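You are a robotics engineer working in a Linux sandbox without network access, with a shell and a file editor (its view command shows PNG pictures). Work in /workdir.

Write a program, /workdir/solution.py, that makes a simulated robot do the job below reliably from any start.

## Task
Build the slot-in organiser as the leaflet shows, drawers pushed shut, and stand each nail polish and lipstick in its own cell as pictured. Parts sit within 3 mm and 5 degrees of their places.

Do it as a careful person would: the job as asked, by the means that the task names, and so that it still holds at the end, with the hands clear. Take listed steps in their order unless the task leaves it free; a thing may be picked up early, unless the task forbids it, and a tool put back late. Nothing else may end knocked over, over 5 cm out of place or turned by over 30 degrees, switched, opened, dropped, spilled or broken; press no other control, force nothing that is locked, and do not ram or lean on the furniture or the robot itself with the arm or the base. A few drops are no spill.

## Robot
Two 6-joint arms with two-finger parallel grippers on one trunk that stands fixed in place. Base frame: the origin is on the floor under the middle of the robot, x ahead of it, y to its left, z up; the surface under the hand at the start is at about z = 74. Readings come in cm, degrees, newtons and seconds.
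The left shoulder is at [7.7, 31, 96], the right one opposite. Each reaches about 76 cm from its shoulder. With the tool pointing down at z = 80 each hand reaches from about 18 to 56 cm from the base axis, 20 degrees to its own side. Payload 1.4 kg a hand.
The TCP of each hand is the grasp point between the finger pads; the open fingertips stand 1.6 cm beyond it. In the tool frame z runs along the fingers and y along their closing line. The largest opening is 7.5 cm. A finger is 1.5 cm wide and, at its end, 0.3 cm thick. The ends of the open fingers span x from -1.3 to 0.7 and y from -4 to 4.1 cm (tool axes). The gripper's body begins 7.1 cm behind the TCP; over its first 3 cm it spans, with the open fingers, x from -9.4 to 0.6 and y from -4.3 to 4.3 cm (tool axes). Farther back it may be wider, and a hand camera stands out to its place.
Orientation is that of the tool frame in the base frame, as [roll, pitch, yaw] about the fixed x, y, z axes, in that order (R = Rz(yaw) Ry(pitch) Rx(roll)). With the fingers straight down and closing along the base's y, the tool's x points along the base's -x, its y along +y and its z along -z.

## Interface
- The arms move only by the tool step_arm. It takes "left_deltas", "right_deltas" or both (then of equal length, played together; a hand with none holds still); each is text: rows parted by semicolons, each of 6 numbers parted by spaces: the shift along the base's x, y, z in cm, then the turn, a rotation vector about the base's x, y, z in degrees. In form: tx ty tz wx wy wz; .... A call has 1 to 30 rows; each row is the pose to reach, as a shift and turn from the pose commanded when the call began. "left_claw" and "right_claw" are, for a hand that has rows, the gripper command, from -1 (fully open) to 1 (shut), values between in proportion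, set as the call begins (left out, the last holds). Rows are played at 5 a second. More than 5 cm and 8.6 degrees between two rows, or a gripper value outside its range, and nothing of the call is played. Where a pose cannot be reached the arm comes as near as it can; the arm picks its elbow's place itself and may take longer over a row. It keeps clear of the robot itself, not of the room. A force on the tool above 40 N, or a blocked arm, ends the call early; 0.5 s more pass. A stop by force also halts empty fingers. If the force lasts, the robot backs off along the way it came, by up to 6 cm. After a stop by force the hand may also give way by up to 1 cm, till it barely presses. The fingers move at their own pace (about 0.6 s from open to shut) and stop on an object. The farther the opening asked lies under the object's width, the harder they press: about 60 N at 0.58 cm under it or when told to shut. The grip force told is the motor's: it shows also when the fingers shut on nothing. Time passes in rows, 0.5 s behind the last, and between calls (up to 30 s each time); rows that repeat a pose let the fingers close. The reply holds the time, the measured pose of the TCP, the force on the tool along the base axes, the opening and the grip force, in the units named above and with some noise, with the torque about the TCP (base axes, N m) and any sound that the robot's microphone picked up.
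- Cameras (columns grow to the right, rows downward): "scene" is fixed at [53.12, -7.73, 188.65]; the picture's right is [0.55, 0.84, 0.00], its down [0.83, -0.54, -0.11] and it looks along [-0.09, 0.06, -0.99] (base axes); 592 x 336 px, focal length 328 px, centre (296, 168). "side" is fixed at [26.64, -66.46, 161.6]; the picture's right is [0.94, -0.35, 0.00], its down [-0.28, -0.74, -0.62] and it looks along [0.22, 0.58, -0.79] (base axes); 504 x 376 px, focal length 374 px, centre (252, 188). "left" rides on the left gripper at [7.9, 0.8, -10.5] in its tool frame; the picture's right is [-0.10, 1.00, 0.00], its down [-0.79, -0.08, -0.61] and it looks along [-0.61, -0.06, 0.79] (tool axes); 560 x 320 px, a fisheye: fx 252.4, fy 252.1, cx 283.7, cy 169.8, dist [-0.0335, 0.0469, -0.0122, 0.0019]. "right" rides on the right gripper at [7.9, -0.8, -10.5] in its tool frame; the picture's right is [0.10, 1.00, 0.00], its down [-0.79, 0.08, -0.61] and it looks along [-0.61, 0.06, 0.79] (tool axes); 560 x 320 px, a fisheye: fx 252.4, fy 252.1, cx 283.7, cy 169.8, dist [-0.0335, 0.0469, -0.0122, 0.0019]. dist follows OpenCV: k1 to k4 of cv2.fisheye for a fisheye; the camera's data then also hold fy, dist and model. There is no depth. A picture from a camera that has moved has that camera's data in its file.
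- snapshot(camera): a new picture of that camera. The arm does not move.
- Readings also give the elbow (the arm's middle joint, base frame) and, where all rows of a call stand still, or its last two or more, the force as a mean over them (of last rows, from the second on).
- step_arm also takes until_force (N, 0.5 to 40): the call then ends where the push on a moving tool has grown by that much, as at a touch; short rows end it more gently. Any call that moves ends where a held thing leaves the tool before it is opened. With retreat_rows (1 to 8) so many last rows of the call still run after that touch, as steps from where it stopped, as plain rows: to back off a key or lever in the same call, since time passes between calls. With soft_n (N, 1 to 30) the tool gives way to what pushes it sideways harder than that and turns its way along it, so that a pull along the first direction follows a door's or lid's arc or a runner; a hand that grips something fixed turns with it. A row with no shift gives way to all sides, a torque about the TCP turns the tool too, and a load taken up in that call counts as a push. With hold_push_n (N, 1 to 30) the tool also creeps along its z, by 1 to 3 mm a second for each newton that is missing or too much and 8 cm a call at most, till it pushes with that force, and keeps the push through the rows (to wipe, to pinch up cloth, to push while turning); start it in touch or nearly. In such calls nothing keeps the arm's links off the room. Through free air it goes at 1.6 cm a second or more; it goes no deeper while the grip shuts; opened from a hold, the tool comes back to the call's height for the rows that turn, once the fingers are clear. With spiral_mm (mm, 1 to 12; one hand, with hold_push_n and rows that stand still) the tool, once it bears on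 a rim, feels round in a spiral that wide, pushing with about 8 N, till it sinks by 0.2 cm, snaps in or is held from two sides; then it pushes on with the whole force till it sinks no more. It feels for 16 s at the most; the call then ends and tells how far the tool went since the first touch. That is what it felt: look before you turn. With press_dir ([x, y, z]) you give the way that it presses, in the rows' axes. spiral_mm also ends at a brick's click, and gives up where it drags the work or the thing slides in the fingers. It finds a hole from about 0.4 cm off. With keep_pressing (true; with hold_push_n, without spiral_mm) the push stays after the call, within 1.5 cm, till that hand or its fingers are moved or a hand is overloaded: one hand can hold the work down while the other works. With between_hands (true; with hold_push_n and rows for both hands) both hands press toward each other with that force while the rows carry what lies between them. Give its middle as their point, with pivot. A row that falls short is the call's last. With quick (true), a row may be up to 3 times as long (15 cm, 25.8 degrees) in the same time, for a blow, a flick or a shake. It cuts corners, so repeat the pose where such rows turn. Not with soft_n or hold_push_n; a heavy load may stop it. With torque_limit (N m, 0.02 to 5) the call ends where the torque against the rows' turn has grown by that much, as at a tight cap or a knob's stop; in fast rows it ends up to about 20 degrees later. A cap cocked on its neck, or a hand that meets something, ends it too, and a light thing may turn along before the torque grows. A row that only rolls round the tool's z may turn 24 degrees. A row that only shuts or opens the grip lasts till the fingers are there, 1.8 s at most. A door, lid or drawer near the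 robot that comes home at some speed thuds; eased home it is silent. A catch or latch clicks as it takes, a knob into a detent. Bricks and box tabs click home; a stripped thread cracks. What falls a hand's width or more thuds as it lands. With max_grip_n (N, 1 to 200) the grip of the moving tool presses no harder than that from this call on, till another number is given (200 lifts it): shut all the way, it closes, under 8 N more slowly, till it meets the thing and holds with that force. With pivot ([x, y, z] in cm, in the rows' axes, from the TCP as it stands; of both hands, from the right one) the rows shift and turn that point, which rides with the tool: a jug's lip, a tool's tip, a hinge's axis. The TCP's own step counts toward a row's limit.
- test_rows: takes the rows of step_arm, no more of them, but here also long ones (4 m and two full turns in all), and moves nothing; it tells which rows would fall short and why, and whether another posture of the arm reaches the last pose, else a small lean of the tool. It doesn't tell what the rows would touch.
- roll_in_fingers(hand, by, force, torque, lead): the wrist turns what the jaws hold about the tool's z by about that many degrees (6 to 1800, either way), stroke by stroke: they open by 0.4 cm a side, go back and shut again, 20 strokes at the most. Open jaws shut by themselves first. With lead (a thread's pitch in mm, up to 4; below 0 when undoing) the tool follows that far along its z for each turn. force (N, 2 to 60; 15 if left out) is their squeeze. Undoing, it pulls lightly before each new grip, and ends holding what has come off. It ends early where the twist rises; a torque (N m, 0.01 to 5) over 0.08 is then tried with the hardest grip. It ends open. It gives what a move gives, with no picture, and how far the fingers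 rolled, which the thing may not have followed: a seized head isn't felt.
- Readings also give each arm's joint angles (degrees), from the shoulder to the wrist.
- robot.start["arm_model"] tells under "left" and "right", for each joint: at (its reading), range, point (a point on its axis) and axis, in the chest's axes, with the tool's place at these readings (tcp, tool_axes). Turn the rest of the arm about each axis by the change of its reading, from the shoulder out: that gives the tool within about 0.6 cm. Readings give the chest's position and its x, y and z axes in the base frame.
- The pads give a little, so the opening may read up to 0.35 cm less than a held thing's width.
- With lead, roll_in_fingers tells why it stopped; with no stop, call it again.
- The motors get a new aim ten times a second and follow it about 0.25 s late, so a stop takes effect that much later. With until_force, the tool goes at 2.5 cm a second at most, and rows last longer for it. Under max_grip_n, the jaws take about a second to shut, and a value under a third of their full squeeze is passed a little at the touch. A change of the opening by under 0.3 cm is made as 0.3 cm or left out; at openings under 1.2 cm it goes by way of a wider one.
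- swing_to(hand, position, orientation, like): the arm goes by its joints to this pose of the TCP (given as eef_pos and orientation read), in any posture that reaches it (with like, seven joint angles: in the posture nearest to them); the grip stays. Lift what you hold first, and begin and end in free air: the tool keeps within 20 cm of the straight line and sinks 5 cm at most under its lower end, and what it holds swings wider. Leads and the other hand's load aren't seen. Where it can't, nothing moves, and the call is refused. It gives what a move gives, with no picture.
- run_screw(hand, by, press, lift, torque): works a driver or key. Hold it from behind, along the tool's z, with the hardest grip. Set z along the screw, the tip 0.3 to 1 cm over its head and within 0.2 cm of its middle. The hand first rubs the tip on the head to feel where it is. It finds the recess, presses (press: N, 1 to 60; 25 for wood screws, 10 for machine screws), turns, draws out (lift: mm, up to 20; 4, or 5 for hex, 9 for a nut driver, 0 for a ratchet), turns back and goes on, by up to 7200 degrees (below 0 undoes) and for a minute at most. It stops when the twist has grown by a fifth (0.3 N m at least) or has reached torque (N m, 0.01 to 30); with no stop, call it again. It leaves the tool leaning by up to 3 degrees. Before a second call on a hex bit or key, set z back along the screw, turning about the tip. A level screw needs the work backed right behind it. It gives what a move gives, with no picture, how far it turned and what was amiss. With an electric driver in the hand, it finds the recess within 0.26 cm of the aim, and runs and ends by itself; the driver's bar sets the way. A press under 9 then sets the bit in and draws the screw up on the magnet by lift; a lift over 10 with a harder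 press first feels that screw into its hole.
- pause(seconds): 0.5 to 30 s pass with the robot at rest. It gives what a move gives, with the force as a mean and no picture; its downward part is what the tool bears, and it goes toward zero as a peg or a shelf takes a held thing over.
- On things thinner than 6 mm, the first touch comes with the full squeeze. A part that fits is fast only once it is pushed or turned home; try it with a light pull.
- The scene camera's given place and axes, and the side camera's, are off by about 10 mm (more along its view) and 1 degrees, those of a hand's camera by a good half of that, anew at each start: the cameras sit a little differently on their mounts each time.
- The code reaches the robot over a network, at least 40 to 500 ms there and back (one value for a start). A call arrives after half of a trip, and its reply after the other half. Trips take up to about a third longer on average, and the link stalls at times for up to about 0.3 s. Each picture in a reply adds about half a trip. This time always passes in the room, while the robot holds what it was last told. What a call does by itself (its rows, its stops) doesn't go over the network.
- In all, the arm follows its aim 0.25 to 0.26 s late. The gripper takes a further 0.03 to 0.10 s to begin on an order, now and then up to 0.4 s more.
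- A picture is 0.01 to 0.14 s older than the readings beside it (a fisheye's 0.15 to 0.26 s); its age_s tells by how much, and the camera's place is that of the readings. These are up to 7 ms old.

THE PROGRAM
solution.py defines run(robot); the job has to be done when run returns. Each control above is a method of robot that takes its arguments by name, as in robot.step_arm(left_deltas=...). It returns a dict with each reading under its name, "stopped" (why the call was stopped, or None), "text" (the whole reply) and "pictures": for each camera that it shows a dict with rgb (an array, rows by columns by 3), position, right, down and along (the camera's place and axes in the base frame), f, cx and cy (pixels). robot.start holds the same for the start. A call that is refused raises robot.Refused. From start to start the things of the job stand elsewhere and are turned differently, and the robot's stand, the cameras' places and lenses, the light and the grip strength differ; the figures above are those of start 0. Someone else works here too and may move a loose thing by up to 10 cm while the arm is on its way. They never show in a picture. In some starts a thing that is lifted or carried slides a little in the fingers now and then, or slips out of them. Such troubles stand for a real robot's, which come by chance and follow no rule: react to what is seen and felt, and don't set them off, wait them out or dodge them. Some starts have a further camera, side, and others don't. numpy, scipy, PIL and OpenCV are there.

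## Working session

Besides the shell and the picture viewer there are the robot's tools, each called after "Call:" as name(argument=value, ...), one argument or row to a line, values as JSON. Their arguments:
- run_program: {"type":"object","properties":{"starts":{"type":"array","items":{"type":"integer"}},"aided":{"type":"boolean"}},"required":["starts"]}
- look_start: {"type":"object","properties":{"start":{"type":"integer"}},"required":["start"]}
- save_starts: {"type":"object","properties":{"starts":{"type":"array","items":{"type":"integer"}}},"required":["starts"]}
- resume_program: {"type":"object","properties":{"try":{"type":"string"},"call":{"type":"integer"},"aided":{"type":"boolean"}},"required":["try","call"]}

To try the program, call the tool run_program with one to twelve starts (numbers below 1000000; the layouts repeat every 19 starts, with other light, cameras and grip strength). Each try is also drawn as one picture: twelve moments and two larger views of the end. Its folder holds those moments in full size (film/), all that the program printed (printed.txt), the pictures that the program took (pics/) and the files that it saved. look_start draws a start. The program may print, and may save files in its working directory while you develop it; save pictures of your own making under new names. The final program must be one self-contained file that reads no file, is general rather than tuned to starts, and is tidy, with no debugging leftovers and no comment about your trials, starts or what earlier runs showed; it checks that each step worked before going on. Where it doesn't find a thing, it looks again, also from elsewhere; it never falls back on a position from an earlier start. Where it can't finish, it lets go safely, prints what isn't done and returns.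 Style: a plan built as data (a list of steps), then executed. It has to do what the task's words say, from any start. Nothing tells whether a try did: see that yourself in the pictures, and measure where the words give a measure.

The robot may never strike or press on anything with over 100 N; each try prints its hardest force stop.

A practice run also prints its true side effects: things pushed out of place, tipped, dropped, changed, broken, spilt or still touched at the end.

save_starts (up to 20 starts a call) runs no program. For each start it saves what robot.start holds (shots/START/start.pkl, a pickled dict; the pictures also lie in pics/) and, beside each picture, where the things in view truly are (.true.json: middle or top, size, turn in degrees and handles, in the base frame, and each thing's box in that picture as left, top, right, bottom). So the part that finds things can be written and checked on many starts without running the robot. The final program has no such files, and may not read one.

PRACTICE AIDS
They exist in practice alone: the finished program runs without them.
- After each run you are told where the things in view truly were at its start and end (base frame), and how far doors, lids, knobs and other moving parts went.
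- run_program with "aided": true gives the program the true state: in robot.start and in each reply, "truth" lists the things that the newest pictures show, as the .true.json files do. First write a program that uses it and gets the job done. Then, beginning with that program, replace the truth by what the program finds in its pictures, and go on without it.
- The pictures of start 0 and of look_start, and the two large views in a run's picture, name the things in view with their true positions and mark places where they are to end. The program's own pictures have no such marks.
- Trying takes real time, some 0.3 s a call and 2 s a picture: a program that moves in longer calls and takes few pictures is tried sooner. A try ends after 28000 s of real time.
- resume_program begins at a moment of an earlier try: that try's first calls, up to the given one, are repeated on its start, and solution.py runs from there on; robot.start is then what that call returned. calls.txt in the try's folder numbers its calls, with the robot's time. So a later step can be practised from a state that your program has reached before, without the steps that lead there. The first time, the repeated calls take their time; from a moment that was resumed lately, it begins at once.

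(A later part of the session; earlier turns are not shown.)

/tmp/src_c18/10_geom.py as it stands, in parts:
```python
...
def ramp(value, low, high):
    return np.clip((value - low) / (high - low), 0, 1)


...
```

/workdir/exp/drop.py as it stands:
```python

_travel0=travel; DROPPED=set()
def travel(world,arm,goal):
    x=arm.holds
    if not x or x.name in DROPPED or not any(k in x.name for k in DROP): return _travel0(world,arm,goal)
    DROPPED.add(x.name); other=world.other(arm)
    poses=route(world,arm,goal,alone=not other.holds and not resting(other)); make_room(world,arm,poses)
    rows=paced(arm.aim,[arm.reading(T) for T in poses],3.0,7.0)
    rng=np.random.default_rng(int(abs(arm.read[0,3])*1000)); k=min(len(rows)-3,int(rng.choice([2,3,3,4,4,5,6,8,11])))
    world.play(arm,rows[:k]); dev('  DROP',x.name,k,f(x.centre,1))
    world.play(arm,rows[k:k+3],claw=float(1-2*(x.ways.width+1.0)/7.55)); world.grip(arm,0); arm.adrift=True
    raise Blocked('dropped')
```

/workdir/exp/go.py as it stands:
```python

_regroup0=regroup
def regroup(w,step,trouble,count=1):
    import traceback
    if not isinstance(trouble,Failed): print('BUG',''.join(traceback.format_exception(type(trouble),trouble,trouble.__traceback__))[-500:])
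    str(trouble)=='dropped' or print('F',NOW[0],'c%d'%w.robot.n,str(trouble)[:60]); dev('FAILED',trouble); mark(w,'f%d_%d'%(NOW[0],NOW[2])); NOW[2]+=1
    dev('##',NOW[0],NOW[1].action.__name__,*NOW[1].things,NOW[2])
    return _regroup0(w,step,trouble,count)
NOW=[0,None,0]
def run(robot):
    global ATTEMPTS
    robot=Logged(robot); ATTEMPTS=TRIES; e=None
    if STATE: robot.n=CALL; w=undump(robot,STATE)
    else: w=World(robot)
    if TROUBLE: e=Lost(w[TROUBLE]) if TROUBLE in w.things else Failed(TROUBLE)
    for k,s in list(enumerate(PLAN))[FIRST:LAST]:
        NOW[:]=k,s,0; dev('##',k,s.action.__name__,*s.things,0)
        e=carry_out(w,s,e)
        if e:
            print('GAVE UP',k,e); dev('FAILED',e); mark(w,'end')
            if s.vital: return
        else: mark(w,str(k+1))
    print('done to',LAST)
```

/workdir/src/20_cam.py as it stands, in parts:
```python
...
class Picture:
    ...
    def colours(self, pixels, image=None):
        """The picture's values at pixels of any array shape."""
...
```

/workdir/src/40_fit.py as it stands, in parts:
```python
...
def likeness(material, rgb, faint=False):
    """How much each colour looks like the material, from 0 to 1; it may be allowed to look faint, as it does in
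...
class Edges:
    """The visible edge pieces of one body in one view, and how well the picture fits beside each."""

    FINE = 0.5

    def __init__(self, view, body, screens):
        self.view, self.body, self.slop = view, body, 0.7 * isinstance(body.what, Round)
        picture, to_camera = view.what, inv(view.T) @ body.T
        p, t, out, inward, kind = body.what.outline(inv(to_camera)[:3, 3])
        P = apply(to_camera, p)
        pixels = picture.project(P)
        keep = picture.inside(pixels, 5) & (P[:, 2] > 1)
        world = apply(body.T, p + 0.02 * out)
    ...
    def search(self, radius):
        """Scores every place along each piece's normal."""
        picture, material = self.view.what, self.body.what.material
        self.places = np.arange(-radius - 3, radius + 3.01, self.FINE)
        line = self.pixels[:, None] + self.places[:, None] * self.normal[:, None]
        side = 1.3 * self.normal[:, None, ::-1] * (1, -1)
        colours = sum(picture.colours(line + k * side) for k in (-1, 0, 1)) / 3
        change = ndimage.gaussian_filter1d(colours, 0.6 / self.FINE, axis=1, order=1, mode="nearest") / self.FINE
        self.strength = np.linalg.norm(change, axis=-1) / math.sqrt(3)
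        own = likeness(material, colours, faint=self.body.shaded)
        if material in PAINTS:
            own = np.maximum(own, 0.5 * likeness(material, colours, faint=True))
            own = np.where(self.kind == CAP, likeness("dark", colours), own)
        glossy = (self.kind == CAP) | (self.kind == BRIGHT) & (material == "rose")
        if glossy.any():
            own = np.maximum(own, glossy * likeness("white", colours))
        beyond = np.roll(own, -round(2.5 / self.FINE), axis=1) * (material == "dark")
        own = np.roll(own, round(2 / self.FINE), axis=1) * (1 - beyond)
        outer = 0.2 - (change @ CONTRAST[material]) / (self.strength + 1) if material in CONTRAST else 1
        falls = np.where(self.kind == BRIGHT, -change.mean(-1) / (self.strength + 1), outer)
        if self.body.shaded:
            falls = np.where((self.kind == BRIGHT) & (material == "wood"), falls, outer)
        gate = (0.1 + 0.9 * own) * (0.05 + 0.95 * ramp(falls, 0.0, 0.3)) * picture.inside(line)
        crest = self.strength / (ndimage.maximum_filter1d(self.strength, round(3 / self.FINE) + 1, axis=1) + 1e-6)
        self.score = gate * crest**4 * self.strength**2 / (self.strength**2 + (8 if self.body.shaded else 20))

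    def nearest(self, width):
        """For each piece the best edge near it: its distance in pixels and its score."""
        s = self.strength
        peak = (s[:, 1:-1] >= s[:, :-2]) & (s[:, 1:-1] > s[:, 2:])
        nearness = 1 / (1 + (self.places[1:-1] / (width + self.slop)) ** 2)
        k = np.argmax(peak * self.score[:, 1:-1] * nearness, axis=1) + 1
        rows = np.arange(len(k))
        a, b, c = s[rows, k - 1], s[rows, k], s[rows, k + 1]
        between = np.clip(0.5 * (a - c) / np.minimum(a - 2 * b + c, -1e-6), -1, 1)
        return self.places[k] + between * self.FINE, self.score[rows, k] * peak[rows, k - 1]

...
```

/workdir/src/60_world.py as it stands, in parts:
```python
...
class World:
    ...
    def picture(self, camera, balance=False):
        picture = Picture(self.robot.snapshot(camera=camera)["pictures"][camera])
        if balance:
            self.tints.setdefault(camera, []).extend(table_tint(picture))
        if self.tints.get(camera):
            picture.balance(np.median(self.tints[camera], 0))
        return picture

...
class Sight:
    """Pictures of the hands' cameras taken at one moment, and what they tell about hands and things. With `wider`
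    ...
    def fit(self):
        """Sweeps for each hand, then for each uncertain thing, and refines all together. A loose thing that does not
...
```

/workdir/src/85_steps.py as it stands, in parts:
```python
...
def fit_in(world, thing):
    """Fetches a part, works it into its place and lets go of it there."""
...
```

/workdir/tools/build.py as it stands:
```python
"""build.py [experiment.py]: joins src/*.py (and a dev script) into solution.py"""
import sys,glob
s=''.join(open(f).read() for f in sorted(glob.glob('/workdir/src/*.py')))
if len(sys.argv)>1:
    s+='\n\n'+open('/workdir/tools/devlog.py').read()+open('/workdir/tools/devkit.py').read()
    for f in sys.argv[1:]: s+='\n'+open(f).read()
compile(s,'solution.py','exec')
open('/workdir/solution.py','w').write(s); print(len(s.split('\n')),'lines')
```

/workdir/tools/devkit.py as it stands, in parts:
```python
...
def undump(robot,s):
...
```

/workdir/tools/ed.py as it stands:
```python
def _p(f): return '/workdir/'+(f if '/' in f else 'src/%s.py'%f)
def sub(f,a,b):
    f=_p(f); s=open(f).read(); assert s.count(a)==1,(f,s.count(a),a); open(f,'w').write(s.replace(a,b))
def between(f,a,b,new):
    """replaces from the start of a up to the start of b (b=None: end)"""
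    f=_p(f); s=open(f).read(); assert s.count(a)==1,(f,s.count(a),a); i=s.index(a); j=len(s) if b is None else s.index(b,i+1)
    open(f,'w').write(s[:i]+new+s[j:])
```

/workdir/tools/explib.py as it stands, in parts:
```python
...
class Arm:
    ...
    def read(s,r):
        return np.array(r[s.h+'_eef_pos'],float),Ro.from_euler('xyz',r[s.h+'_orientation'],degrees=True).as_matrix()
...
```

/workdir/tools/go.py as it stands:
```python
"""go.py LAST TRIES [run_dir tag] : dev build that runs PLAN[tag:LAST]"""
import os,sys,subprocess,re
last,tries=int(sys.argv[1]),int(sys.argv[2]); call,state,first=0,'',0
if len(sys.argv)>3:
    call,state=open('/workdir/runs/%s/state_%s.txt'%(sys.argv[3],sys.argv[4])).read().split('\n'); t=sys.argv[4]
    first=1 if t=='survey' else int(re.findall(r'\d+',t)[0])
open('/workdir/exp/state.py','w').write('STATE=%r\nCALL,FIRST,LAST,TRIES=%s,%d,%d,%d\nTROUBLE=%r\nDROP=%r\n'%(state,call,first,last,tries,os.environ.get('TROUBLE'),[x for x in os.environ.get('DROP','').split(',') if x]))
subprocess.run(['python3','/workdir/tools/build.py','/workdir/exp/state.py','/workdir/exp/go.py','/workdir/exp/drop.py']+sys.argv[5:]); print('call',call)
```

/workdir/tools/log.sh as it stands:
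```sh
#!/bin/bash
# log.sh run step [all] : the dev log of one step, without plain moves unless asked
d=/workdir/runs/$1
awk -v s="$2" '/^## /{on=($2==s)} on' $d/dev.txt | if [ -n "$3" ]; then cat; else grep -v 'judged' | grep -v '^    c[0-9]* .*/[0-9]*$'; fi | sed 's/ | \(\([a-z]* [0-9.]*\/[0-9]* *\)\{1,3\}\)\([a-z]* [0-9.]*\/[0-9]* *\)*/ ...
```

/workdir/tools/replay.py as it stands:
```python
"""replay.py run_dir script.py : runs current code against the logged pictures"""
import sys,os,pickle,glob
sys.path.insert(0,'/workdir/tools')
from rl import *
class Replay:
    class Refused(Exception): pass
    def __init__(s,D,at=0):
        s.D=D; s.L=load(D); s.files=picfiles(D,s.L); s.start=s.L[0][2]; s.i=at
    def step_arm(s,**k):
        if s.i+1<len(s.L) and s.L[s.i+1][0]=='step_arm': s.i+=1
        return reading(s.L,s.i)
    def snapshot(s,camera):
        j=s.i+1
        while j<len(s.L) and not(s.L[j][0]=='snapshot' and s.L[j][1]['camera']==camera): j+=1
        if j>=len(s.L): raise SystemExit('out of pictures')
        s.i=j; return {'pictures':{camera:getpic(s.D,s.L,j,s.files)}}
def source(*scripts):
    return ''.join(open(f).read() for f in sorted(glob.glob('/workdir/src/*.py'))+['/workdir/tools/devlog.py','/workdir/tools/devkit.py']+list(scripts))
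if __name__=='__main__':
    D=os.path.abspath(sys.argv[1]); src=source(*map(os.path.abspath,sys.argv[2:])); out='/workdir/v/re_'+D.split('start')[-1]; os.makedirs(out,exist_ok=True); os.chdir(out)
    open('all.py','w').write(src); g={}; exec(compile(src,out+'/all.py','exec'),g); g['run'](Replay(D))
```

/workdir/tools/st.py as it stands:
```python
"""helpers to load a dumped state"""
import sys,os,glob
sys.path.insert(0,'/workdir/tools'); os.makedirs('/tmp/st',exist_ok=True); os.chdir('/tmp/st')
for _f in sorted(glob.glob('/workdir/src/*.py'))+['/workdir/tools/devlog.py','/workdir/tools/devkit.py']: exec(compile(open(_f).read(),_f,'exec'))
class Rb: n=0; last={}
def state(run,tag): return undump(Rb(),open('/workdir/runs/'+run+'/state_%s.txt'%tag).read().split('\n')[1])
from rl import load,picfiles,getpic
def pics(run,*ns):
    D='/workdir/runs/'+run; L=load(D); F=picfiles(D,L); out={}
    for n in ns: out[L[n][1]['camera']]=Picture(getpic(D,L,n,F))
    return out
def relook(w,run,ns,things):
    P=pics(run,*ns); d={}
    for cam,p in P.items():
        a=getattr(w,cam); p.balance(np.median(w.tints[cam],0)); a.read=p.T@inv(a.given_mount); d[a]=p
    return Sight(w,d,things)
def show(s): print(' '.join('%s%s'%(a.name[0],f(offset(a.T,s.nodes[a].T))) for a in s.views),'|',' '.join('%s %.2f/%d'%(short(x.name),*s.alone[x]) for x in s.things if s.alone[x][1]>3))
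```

View /tmp/m.jpg

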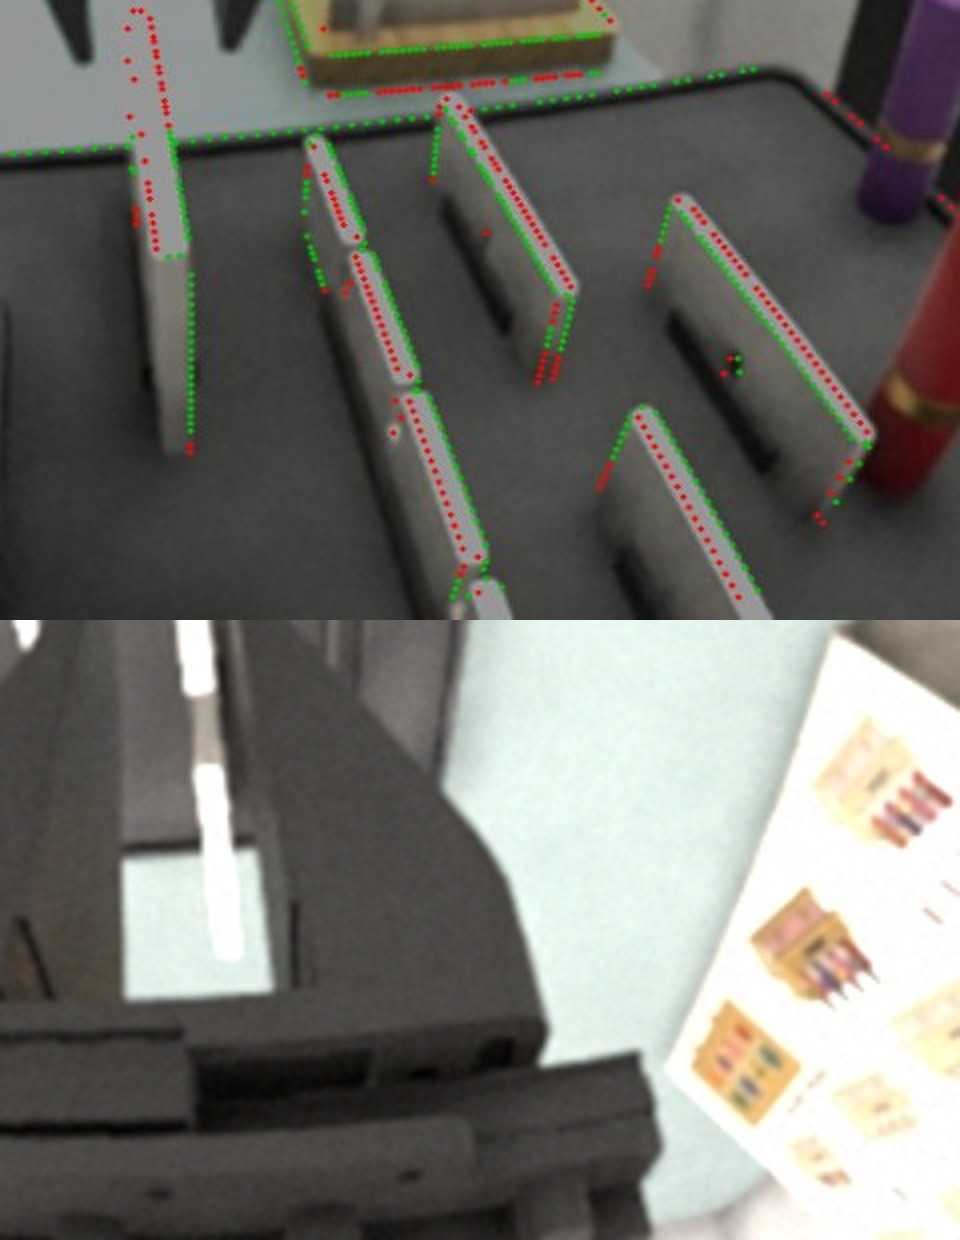

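```bash
cd /workdir; cat > /tmp/e6.py <<'EOF'
exec(open('/workdir/tools/ed.py').read())
sub('40_fit','''    FINE = 0.5
''','''    FINE, BLOOM = 0.5, 0.5
''')
sub('40_fit','''        own = likeness(material, colours, faint=self.body.shaded)
''','''        self.bloom = self.BLOOM * np.roll(ramp(colours.min(-1) / picture.glare, 0.95, 0.995), round(2 / self.FINE), axis=1)
        own = likeness(material, colours, faint=self.body.shaded)
''')
sub('40_fit','''        return self.places[k] + between * self.FINE, self''','''        return self.places[k] + between * self.FINE - self.bloom[rows, k], self''')
sub('40_fit','''"""Scores every place along each piece's normal."""''','''"""Scores every place along each piece's normal. A face in glare looks wider than it is."""''')
EOF
python3 /tmp/e6.py; cat > /tmp/t4.py <<'EOF'
exec(open('/workdir/tools/st.py').read())
from replay import Replay
import sys,collections
class Stop(BaseException): pass
class Rp(Replay):
    n=property(lambda s:s.i+s.off); last=property(lambda s:s.L[s.i][2])
s0=sighting
def go(run,tag,name,res):
    global sighting
    R=Rp('/workdir/runs/'+run); R.off=0
    c,s=open(R.D+'/state_%s.txt'%tag).read().split('\n'); R.i=int(c); w=undump(R,s); cnt=[0]
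    def hook(world,pictures,things):
        for b in (0.5,0.9,0):
            Edges.BLOOM=b; s=Sight(world,pictures,things).fit()
            res[b].append([s.alone[t][0] for t in s.things if t.shape.material=='white' and s.alone[t][1]>15] or [np.nan])
        cnt[0]+=1
        if cnt[0]>=4: raise Stop
        return s
    sighting=hook
    try: fit_in(w,w[name])
    except Stop: pass
    except Exception as e: pass
for n in sys.argv[1:]:
    res=collections.defaultdict(list)
    for tag,name in (('5','left side'),('12','long divider'),('13','left divider')): go('046_start'+n,tag,name,res)
    print(n,{b:(round(np.nanmean(sum(v,[])),3),round(np.nanpercentile(sum(v,[]),10),2)) for b,v in sorted(res.items())},flush=True)
EOF
(timeout 500 python3 /tmp/t4.py 99 93 90 91 > /tmp/a.txt 2>&1 &  timeout 500 python3 /tmp/t4.py 97 96 98 100 > /tmp/b.txt 2>&1; wait); cat /tmp/a.txt /tmp/b.txt | sed 's/np.float64//g'
```

```text
99 {0: ((0.689), (0.49)), 0.5: ((0.854), (0.77)), 0.9: ((0.886), (0.81))}
93 {0: ((0.903), (0.83)), 0.5: ((0.915), (0.84)), 0.9: ((0.835), (0.71))}
90 {0: ((0.879), (0.77)), 0.5: ((0.879), (0.77)), 0.9: ((0.879), (0.77))}
91 {0: ((0.863), (0.78)), 0.5: ((0.859), (0.76)), 0.9: ((0.824), (0.68))}
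97 {0: ((0.913), (0.84)), 0.5: ((0.917), (0.85)), 0.9: ((0.838), (0.7))}
96 {0: ((0.871), (0.77)), 0.5: ((0.872), (0.78)), 0.9: ((0.799), (0.59))}
98 {0: ((0.848), (0.66)), 0.5: ((0.849), (0.66)), 0.9: ((0.846), (0.66))}
100 {0: ((0.917), (0.84)), 0.5: ((0.921), (0.85)), 0.9: ((0.864), (0.75))}
```

```bash
cd /workdir; python3 tools/go.py 18 9 046_start89 8
```

```text
3496 lines
call 257
```

Call:
resume_program(
  try="046_start89",
  call=257,
  aided=true,
)

```text
start 89: the program ran to its end; ended at 1268 s after 284 calls; force stops 0; side effects: none; picture: runs/048_start89/film.png
truly, at the start (base frame, cm): organiser base middle [49.7, -21.5, 75.0], turned -28.0 degrees; back panel middle [68.7, 16.5, 77.5], turned -90.0 degrees; side panel middle [64.3, 22.8, 77.5], turned -90.0 degrees; side panel middle [64.3, 10.2, 77.5], turned -90.0 degrees; small drawer middle [55.2, -42.5, 76.7], turned -95.0 degrees; small drawer middle [54.1, -54.5, 76.7], turned -95.0 degrees; top deck middle [67.4, -49.6, 76.2], turned -95.0 degrees; long divider middle [59.9, 16.5, 76.0], turned -90.0 degrees; short divider middle [55.7, 22.5, 76.0], turned -90.0 degrees; short divider middle [55.7, 10.5, 76.0], turned -90.0 degrees; short divider middle [51.5, 16.5, 76.0], turned -90.0 degrees; teal nail polish middle [45.9, -50.6, 78.5], turned -95.0 degrees; yellow nail polish middle [47.9, -37.4, 78.5], turned -7.0 degrees; blue nail polish middle [41.6, -39.6, 78.0], turned -33.0 degrees; green nail polish middle [46.4, -44.8, 78.5], turned -95.0 degrees; red lipstick middle [45.3, 19.4, 78.2], turned -90.0 degrees
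truly, at the end (base frame, cm): organiser base middle [47.3, -9.5, 75.0], turned -135.0 degrees; back panel middle [50.0, -12.1, 77.8], turned -135.0 degrees; side panel middle [53.7, -3.3, 77.8], turned -45.0 degrees; side panel middle [41.2, -15.9, 77.8], turned -45.0 degrees; small drawer middle [49.3, -5.3, 77.8], turned -135.0 degrees; small drawer middle [43.2, -11.5, 77.8], turned -135.0 degrees; top deck middle [47.3, -9.6, 81.9], turned -135.0 degrees; long divider middle [47.3, -9.6, 82.7], turned -135.0 degrees; short divider middle [50.4, -6.5, 82.7], turned 135.0 degrees; short divider middle [44.2, -12.7, 82.7], turned 135.0 degrees; short divider middle [47.4, -9.6, 82.7], turned 136.0 degrees; teal nail polish middle [45.9, -50.6, 78.5], turned -95.0 degrees; yellow nail polish middle [41.7, -64.8, 78.0], turned 128.0 degrees; blue nail polish middle [40.4, -42.3, 78.0], turned 146.0 degrees; green nail polish middle [46.4, -44.8, 78.5], turned -95.0 degrees; red lipstick middle [51.9, 36.0, 77.7], turned -90.0 degrees
F 8 c257 the rack cannot be dragged to its place
done to 18
```

```bash
cd /workdir; bash tools/log.sh 048_start89 8 all | cut -c1-170 | head -50; grep "SEIZE\|^##" runs/048_start89/dev.txt | tail -22
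```

```text
## 8 make_way rack 0
FAILED the rack cannot be dragged to its place
== f8_0 call 257 cpu 2
## 8 make_way rack 1
  L258 0.0s l[0.00 0.00 0.00 0.0 0.0 0.0] | 
     truth redlip err[-0.56 -0.11 -0.06] yaw -0.2/-90 tilt 0.1/0
  L258w 0.0s l[0.00 0.00 0.00 0.0 0.0 0.0] | 
     truth redlip err[-0.56 -0.11 -0.06] yaw -0.2/-90 tilt 0.1/0
  L259 0.1s r[0.02 -0.07 0.00 0.0 -0.0 0.1] | dec 0.96/274 rac 0.86/48
     truth dec err[-0.20 -0.07 0.03] yaw -134.6/-134 tilt 0.2/0 bacpan err[-0.27 -0.11 0.01] yaw 45.4/-134 tilt 0.1/0
  SEIZE left ways 0 cost 1.0 [0.0 0.0 5.2] tool tilt 0
    c260 t611 l n16 at[30.7 19.3 88.3] off[-0.02 0.03 -0.07 0.0 0.4 0.3] F[-0 1 -0] w7.44/0
  L261 0.2s l[-0.00 -0.07 -0.04 -0.1 -0.4 0.2] | redlip 0.98/40 rac 0.67/59 middiv 0.93/34 
     truth redlip err[-0.21 0.08 -0.04] yaw -0.2/-90 tilt 0.1/0
    c262 t613 l n4 at[30.7 19.3 88.3] off[-0.05 0.07 -0.06 0.1 0.6 -0.1] F[-0 0 -0] w3.94/0
    c263 t616 l n10 at[31.3 19.4 84.3] off[0.10 -0.02 -0.00 -0.2 0.1 -0.1] F[-1 -0 0] w3.94/0
  L264 0.2s l[0.00 -0.01 -0.01 0.1 0.0 0.0] | redlip 0.98/51 rac 0.51/52 middiv 0.95/50 
     truth redlip err[-0.20 0.13 -0.04] yaw -0.2/-90 tilt 0.1/0
    c265 t620 l n10 at[31.2 19.5 81.3] off[0.02 0.02 -0.03 -0.2 0.2 -0.2] F[-0 -1 1] w3.94/0
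    c266 t622 l n4 at[31.3 19.5 81.3] off[0.05 0.01 -0.04 0.1 -0.1 -0.2] F[-0 0 -1] w2.16/58
    c267 t624 l n8 at[31.2 19.6 83.0] off[-0.03 0.11 -0.08 0.2 0.1 -0.1] F[-0 0 -1] w2.16/58
    c268 t629 l n17 at[52.2 36.1 82.9] off[0.07 0.12 0.13 0.3 -0.1 0.0] F[0 -0 0] w2.16/58
  L269 0.2s l[-0.09 -0.12 -0.00 -0.1 -0.0 -0.0] | redlip 0.95/49 pinlip 0.94/58 rac 0.36/36 grip[0.32 -0.07 -0.55 -0.6 2.4 -0.0]
     truth redlip err[-0.26 -0.36 -0.55] yaw -89.9/-90 tilt 2.7/1 pinlip err[-4.66 6.38 -2.11] yaw 14.9/-90 tilt 0.0/1
    c270 t631 l n5 at[52.3 36.7 81.8] off[0.07 -0.00 0.03 -0.0 -0.0 -0.3] F[0 0 -1] w2.16/58
    c271 t633 l n5 at[52.0 36.7 80.9] off[-0.25 -0.07 -0.47 -0.4 0.6 -0.2] F[0 -0 1] w2.16/58
    c272 t635 l n3 at[52.0 36.7 80.9] off[0.00 0.00 0.00 -0.0 -0.0 0.0] F[0 0 0] w2.14/58
    c273 t636 l n2 at[52.0 36.7 80.8] off[-0.01 0.00 -0.09 -0.0 0.0 -0.2] F[-3 -0 -0] w3.34/0
    c274 t639 l n9 at[51.9 36.8 84.5] off[-0.04 -0.07 -0.24 -0.3 0.3 0.2] F[0 -0 -0] w3.34/0
  L275 0.2s l[-0.05 0.02 -0.00 -0.0 0.1 0.0] | redlip 0.90/59 pinlip 0.91/56 rac 0.22/34 
     truth redlip err[-0.18 -0.02 0.00] yaw -90.2/-90 tilt 0.0/0 pinlip err[-4.36 6.20 -0.01] yaw 14.9/-90 tilt 0.0/0
    c276 t643 l n15 at[37.1 18.6 83.8] off[0.03 0.02 0.03 -0.0 -0.3 0.3] F[1 0 0] w3.34/0
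  L277 0.2s l[0.20 -0.01 -0.02 -0.1 0.2 0.1] | rac 0.64/61 lefdiv 0.97/53 rigdiv 0.69/15 
     truth lefdiv err[-0.23 0.09 0.01] yaw -90.5/-90 tilt 0.4/0
    c278 t646 l n4 at[36.9 18.6 83.6] off[-0.15 -0.03 -0.18 -0.0 0.3 0.0] F[-1 0 -1] w2.94/0
    c279 t648 l n9 at[37.2 17.8 80.0] off[0.12 0.01 0.05 -0.1 0.3 -0.1] F[0 0 1] w2.94/0
  L280 0.2s l[0.07 0.02 -0.02 0.0 -0.0 0.1] | rac 0.74/62 lefdiv 0.87/65 rigdiv 0.33/17 
     truth lefdiv err[-0.23 0.13 0.01] yaw -90.5/-90 tilt 0.4/0
    c281 t652 l n11 at[36.0 17.5 76.7] off[-1.01 0.81 0.57 1.5 1.8 0.6] F[-7 2 17] w2.92/0
    c282 t655 l n9 at[36.1 18.7 80.5] off[0.05 0.15 -0.05 0.1 -0.2 -0.1] F[-0 -1 0] w2.94/0
    c283 t657 l n5 at[37.4 17.8 79.9] off[0.10 0.05 -0.04 0.1 -0.2 -0.1] F[-1 0 0] w2.94/0
  L284 0.2s l[-0.00 0.00 0.01 0.0 0.0 0.1] | rac 0.74/63 rigdiv 0.33/16 lefdiv 0.87/66 
     truth rigdiv err[-0.25 0.25 0.03] yaw -90.3/-90 tilt 8.0/9
    c285 t661 l n11 at[36.2 17.4 76.5] off[-1.03 0.61 0.35 0.9 2.0 0.4] F[-3 2 13] w2.96/1
    c286 t663 l n4 at[36.8 17.2 76.5] off[-0.50 0.48 0.34 0.8 0.7 0.3] F[-2 1 8] w1.24/5
    c287 t666 l n13 at[45.5 16.9 76.5] off[0.27 -0.18 0.05 -0.5 -0.9 0.2] F[-3 1 -1] w1.26/7
    c288 t668 l n3 at[45.4 16.7 76.5] off[-0.15 -0.18 -0.04 -0.3 0.3 -0.3] F[1 -1 -0] w1.24/6
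    c289 t669 l n2 at[45.8 16.7 76.8] off[0.31 -0.24 0.21 -0.4 -0.5 -0.1] F[1 -0 -1] w2.96/0
    c290 t672 l n10 at[44.9 17.8 81.9] off[-0.12 0.06 -0.17 0.2 0.3 -0.1] F[0 -1 -0] w2.96/0
  L291 0.2s l[-0.05 0.05 0.14 -0.2 0.0 -0.2] | rac 0.64/63 rigdiv 0.54/26 lefdiv 0.91/61 
## 8 make_way rack 0
## 8 make_way rack 1
  SEIZE left ways 0 cost 1.0 [0.0 0.0 5.2] tool tilt 0
## 9 fit_in first drawer 0
  SEIZE right ways 0 cost 4.0 [0.0 -3.2 3.1] tool tilt 10
## 10 push_shut first drawer 0
## 11 fit_in second drawer 0
  SEIZE right ways 0 cost 3.5 [0.0 -3.2 3.1] tool tilt 0
## 12 push_shut second drawer 0
## 13 fit_in long divider 0
  SEIZE right ways 0 cost 9.4 [-2.2 0.0 1.8] tool tilt 31
## 14 fit_in left divider 0
  SEIZE left ways 0 cost 10.8 [-2.1 0.0 1.9] tool tilt 26
## 15 fit_in right divider 0
  SEIZE right ways 0 cost 4.1 [-2.1 0.0 1.9] tool tilt 16
## 16 fit_in middle divider 0
  SEIZE right ways 0 cost 4.5 [-2.1 0.0 1.9] tool tilt 20
## 17 put_back rack 0
```

```bash
cd /workdir && wc -l src/* && ls tools && ls runs 2>/dev/null | tail -5; ls
```

```text
   138 src/10_geom.py
    62 src/20_cam.py
   215 src/30_shapes.py
    57 src/35_gripper.py
   254 src/40_fit.py
   216 src/50_arm.py
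   397 src/60_world.py
   379 src/65_find.py
   178 src/70_grasp.py
   150 src/72_motion.py
   213 src/75_survey.py
   131 src/80_strokes.py
   292 src/82_handling.py
   174 src/83_rescue.py
   335 src/85_steps.py
    83 src/88_recover.py
    49 src/90_plan.py
  3323 total
an1.py
an2.py
atlook.py
build.py
cal.py
cal2.py
cases.py
chain.sh
core.py
crop.py
devkit.py
devlog.py
dims.py
ed.py
ex.py
explib.py
f1.py
f2.py
final.py
fing.py
g.py
g2.py
g3.py
go.py
grab.py
k0.py
lay.py
lifts.py
log.sh
lying.py
mock.py
mont.py
pf.py
plot.py
pnp.py
rel.py
rel2.py
replay.py
rl.py
site0.py
st.py
stiff.py
t1.py
t2.py
t3.py
t4.py
t5.py
t6.py
tab.py
tf.py
tr.py
046_start97
046_start98
046_start99
047_start89
048_start89
exp
pics
runs
shots
solution.py
src
st
start0
tools
v
```

```bash
cd /workdir && cat src/90_plan.py && cat tools/go.py && cat tools/build.py
```

```text
# ----------------------------------------------------------------------------------------------
# The plan
# ----------------------------------------------------------------------------------------------

# A step is vital if the later ones build on it.
Step = collections.namedtuple("Step", "words action things vital", defaults=[(), True])
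PLAN = [Step("find the parts", survey),
        Step("choose where to build", choose_site),
        Step("set the base there", set_base, ["base"]),
        Step("draw the rack near", draw_near, ["rack"]),
        *[Step(f"slot in the {name}", fit_in, [name]) for name in ("back panel", "left side", "right side", "deck")],
        Step("make way for the drawers", make_way, ["rack"], vital=False),
        *[Step(words.format(name), action, [name]) for name in DRAWERS
          for words, action in (("slide in the {}", fit_in), ("push the {} shut", push_shut))],
        *[Step(f"slot in the {place} divider", fit_in, [place + " divider"]) for place in ("long", "left", "right", "middle")],
        Step("put the rack back", put_back, ["rack"], vital=False),
        *[Step(f"stand the {name} in its cell", fit_in, [name], vital=False) for name in POLISHES + LIPSTICKS],
        Step("take the hands clear", stand_back)]
ATTEMPTS = 9


def carry_out(world, step, trouble):
    """Does one step; after a trouble it takes stock and tries again. Gives the last trouble if it does not work out."""
    count = 0
    while count < ATTEMPTS:
        try:
            if trouble:
                regroup(world, step, trouble, count)
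            step.action(world, *map(world.things.get, step.things))
            return None
        except Exception as error:
            trouble = error
            count += 4 if isinstance(error, Missing) else 1
    return trouble


def run(robot):
    world, trouble, undone = World(robot), None, []
    for index, step in enumerate(PLAN):
        trouble = carry_out(world, step, trouble)
        if trouble:
            print(f"Could not {step.words}: {trouble}.")
            undone += PLAN[index:] if step.vital else [step]
            if step.vital:
                give_up(world)
                break
    print("Not done: " + "; ".join(step.words for step in undone) + "." if undone else "The organiser is built and filled.")
"""go.py LAST TRIES [run_dir tag] : dev build that runs PLAN[tag:LAST]"""
import os,sys,subprocess,re
last,tries=int(sys.argv[1]),int(sys.argv[2]); call,state,first=0,'',0
if len(sys.argv)>3:
    call,state=open('/workdir/runs/%s/state_%s.txt'%(sys.argv[3],sys.argv[4])).read().split('\n'); t=sys.argv[4]
    first=1 if t=='survey' else int(re.findall(r'\d+',t)[0])
open('/workdir/exp/state.py','w').write('STATE=%r\nCALL,FIRST,LAST,TRIES=%s,%d,%d,%d\nTROUBLE=%r\nDROP=%r\n'%(state,call,first,last,tries,os.environ.get('TROUBLE'),[x for x in os.environ.get('DROP','').split(',') if x]))
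subprocess.run(['python3','/workdir/tools/build.py','/workdir/exp/state.py','/workdir/exp/go.py','/workdir/exp/drop.py']+sys.argv[5:]); print('call',call)
"""build.py [experiment.py]: joins src/*.py (and a dev script) into solution.py"""
import sys,glob
s=''.join(open(f).read() for f in sorted(glob.glob('/workdir/src/*.py')))
if len(sys.argv)>1:
    s+='\n\n'+open('/workdir/tools/devlog.py').read()+open('/workdir/tools/devkit.py').read()
    for f in sys.argv[1:]: s+='\n'+open(f).read()
compile(s,'solution.py','exec')
open('/workdir/solution.py','w').write(s); print(len(s.split('\n')),'lines')
```

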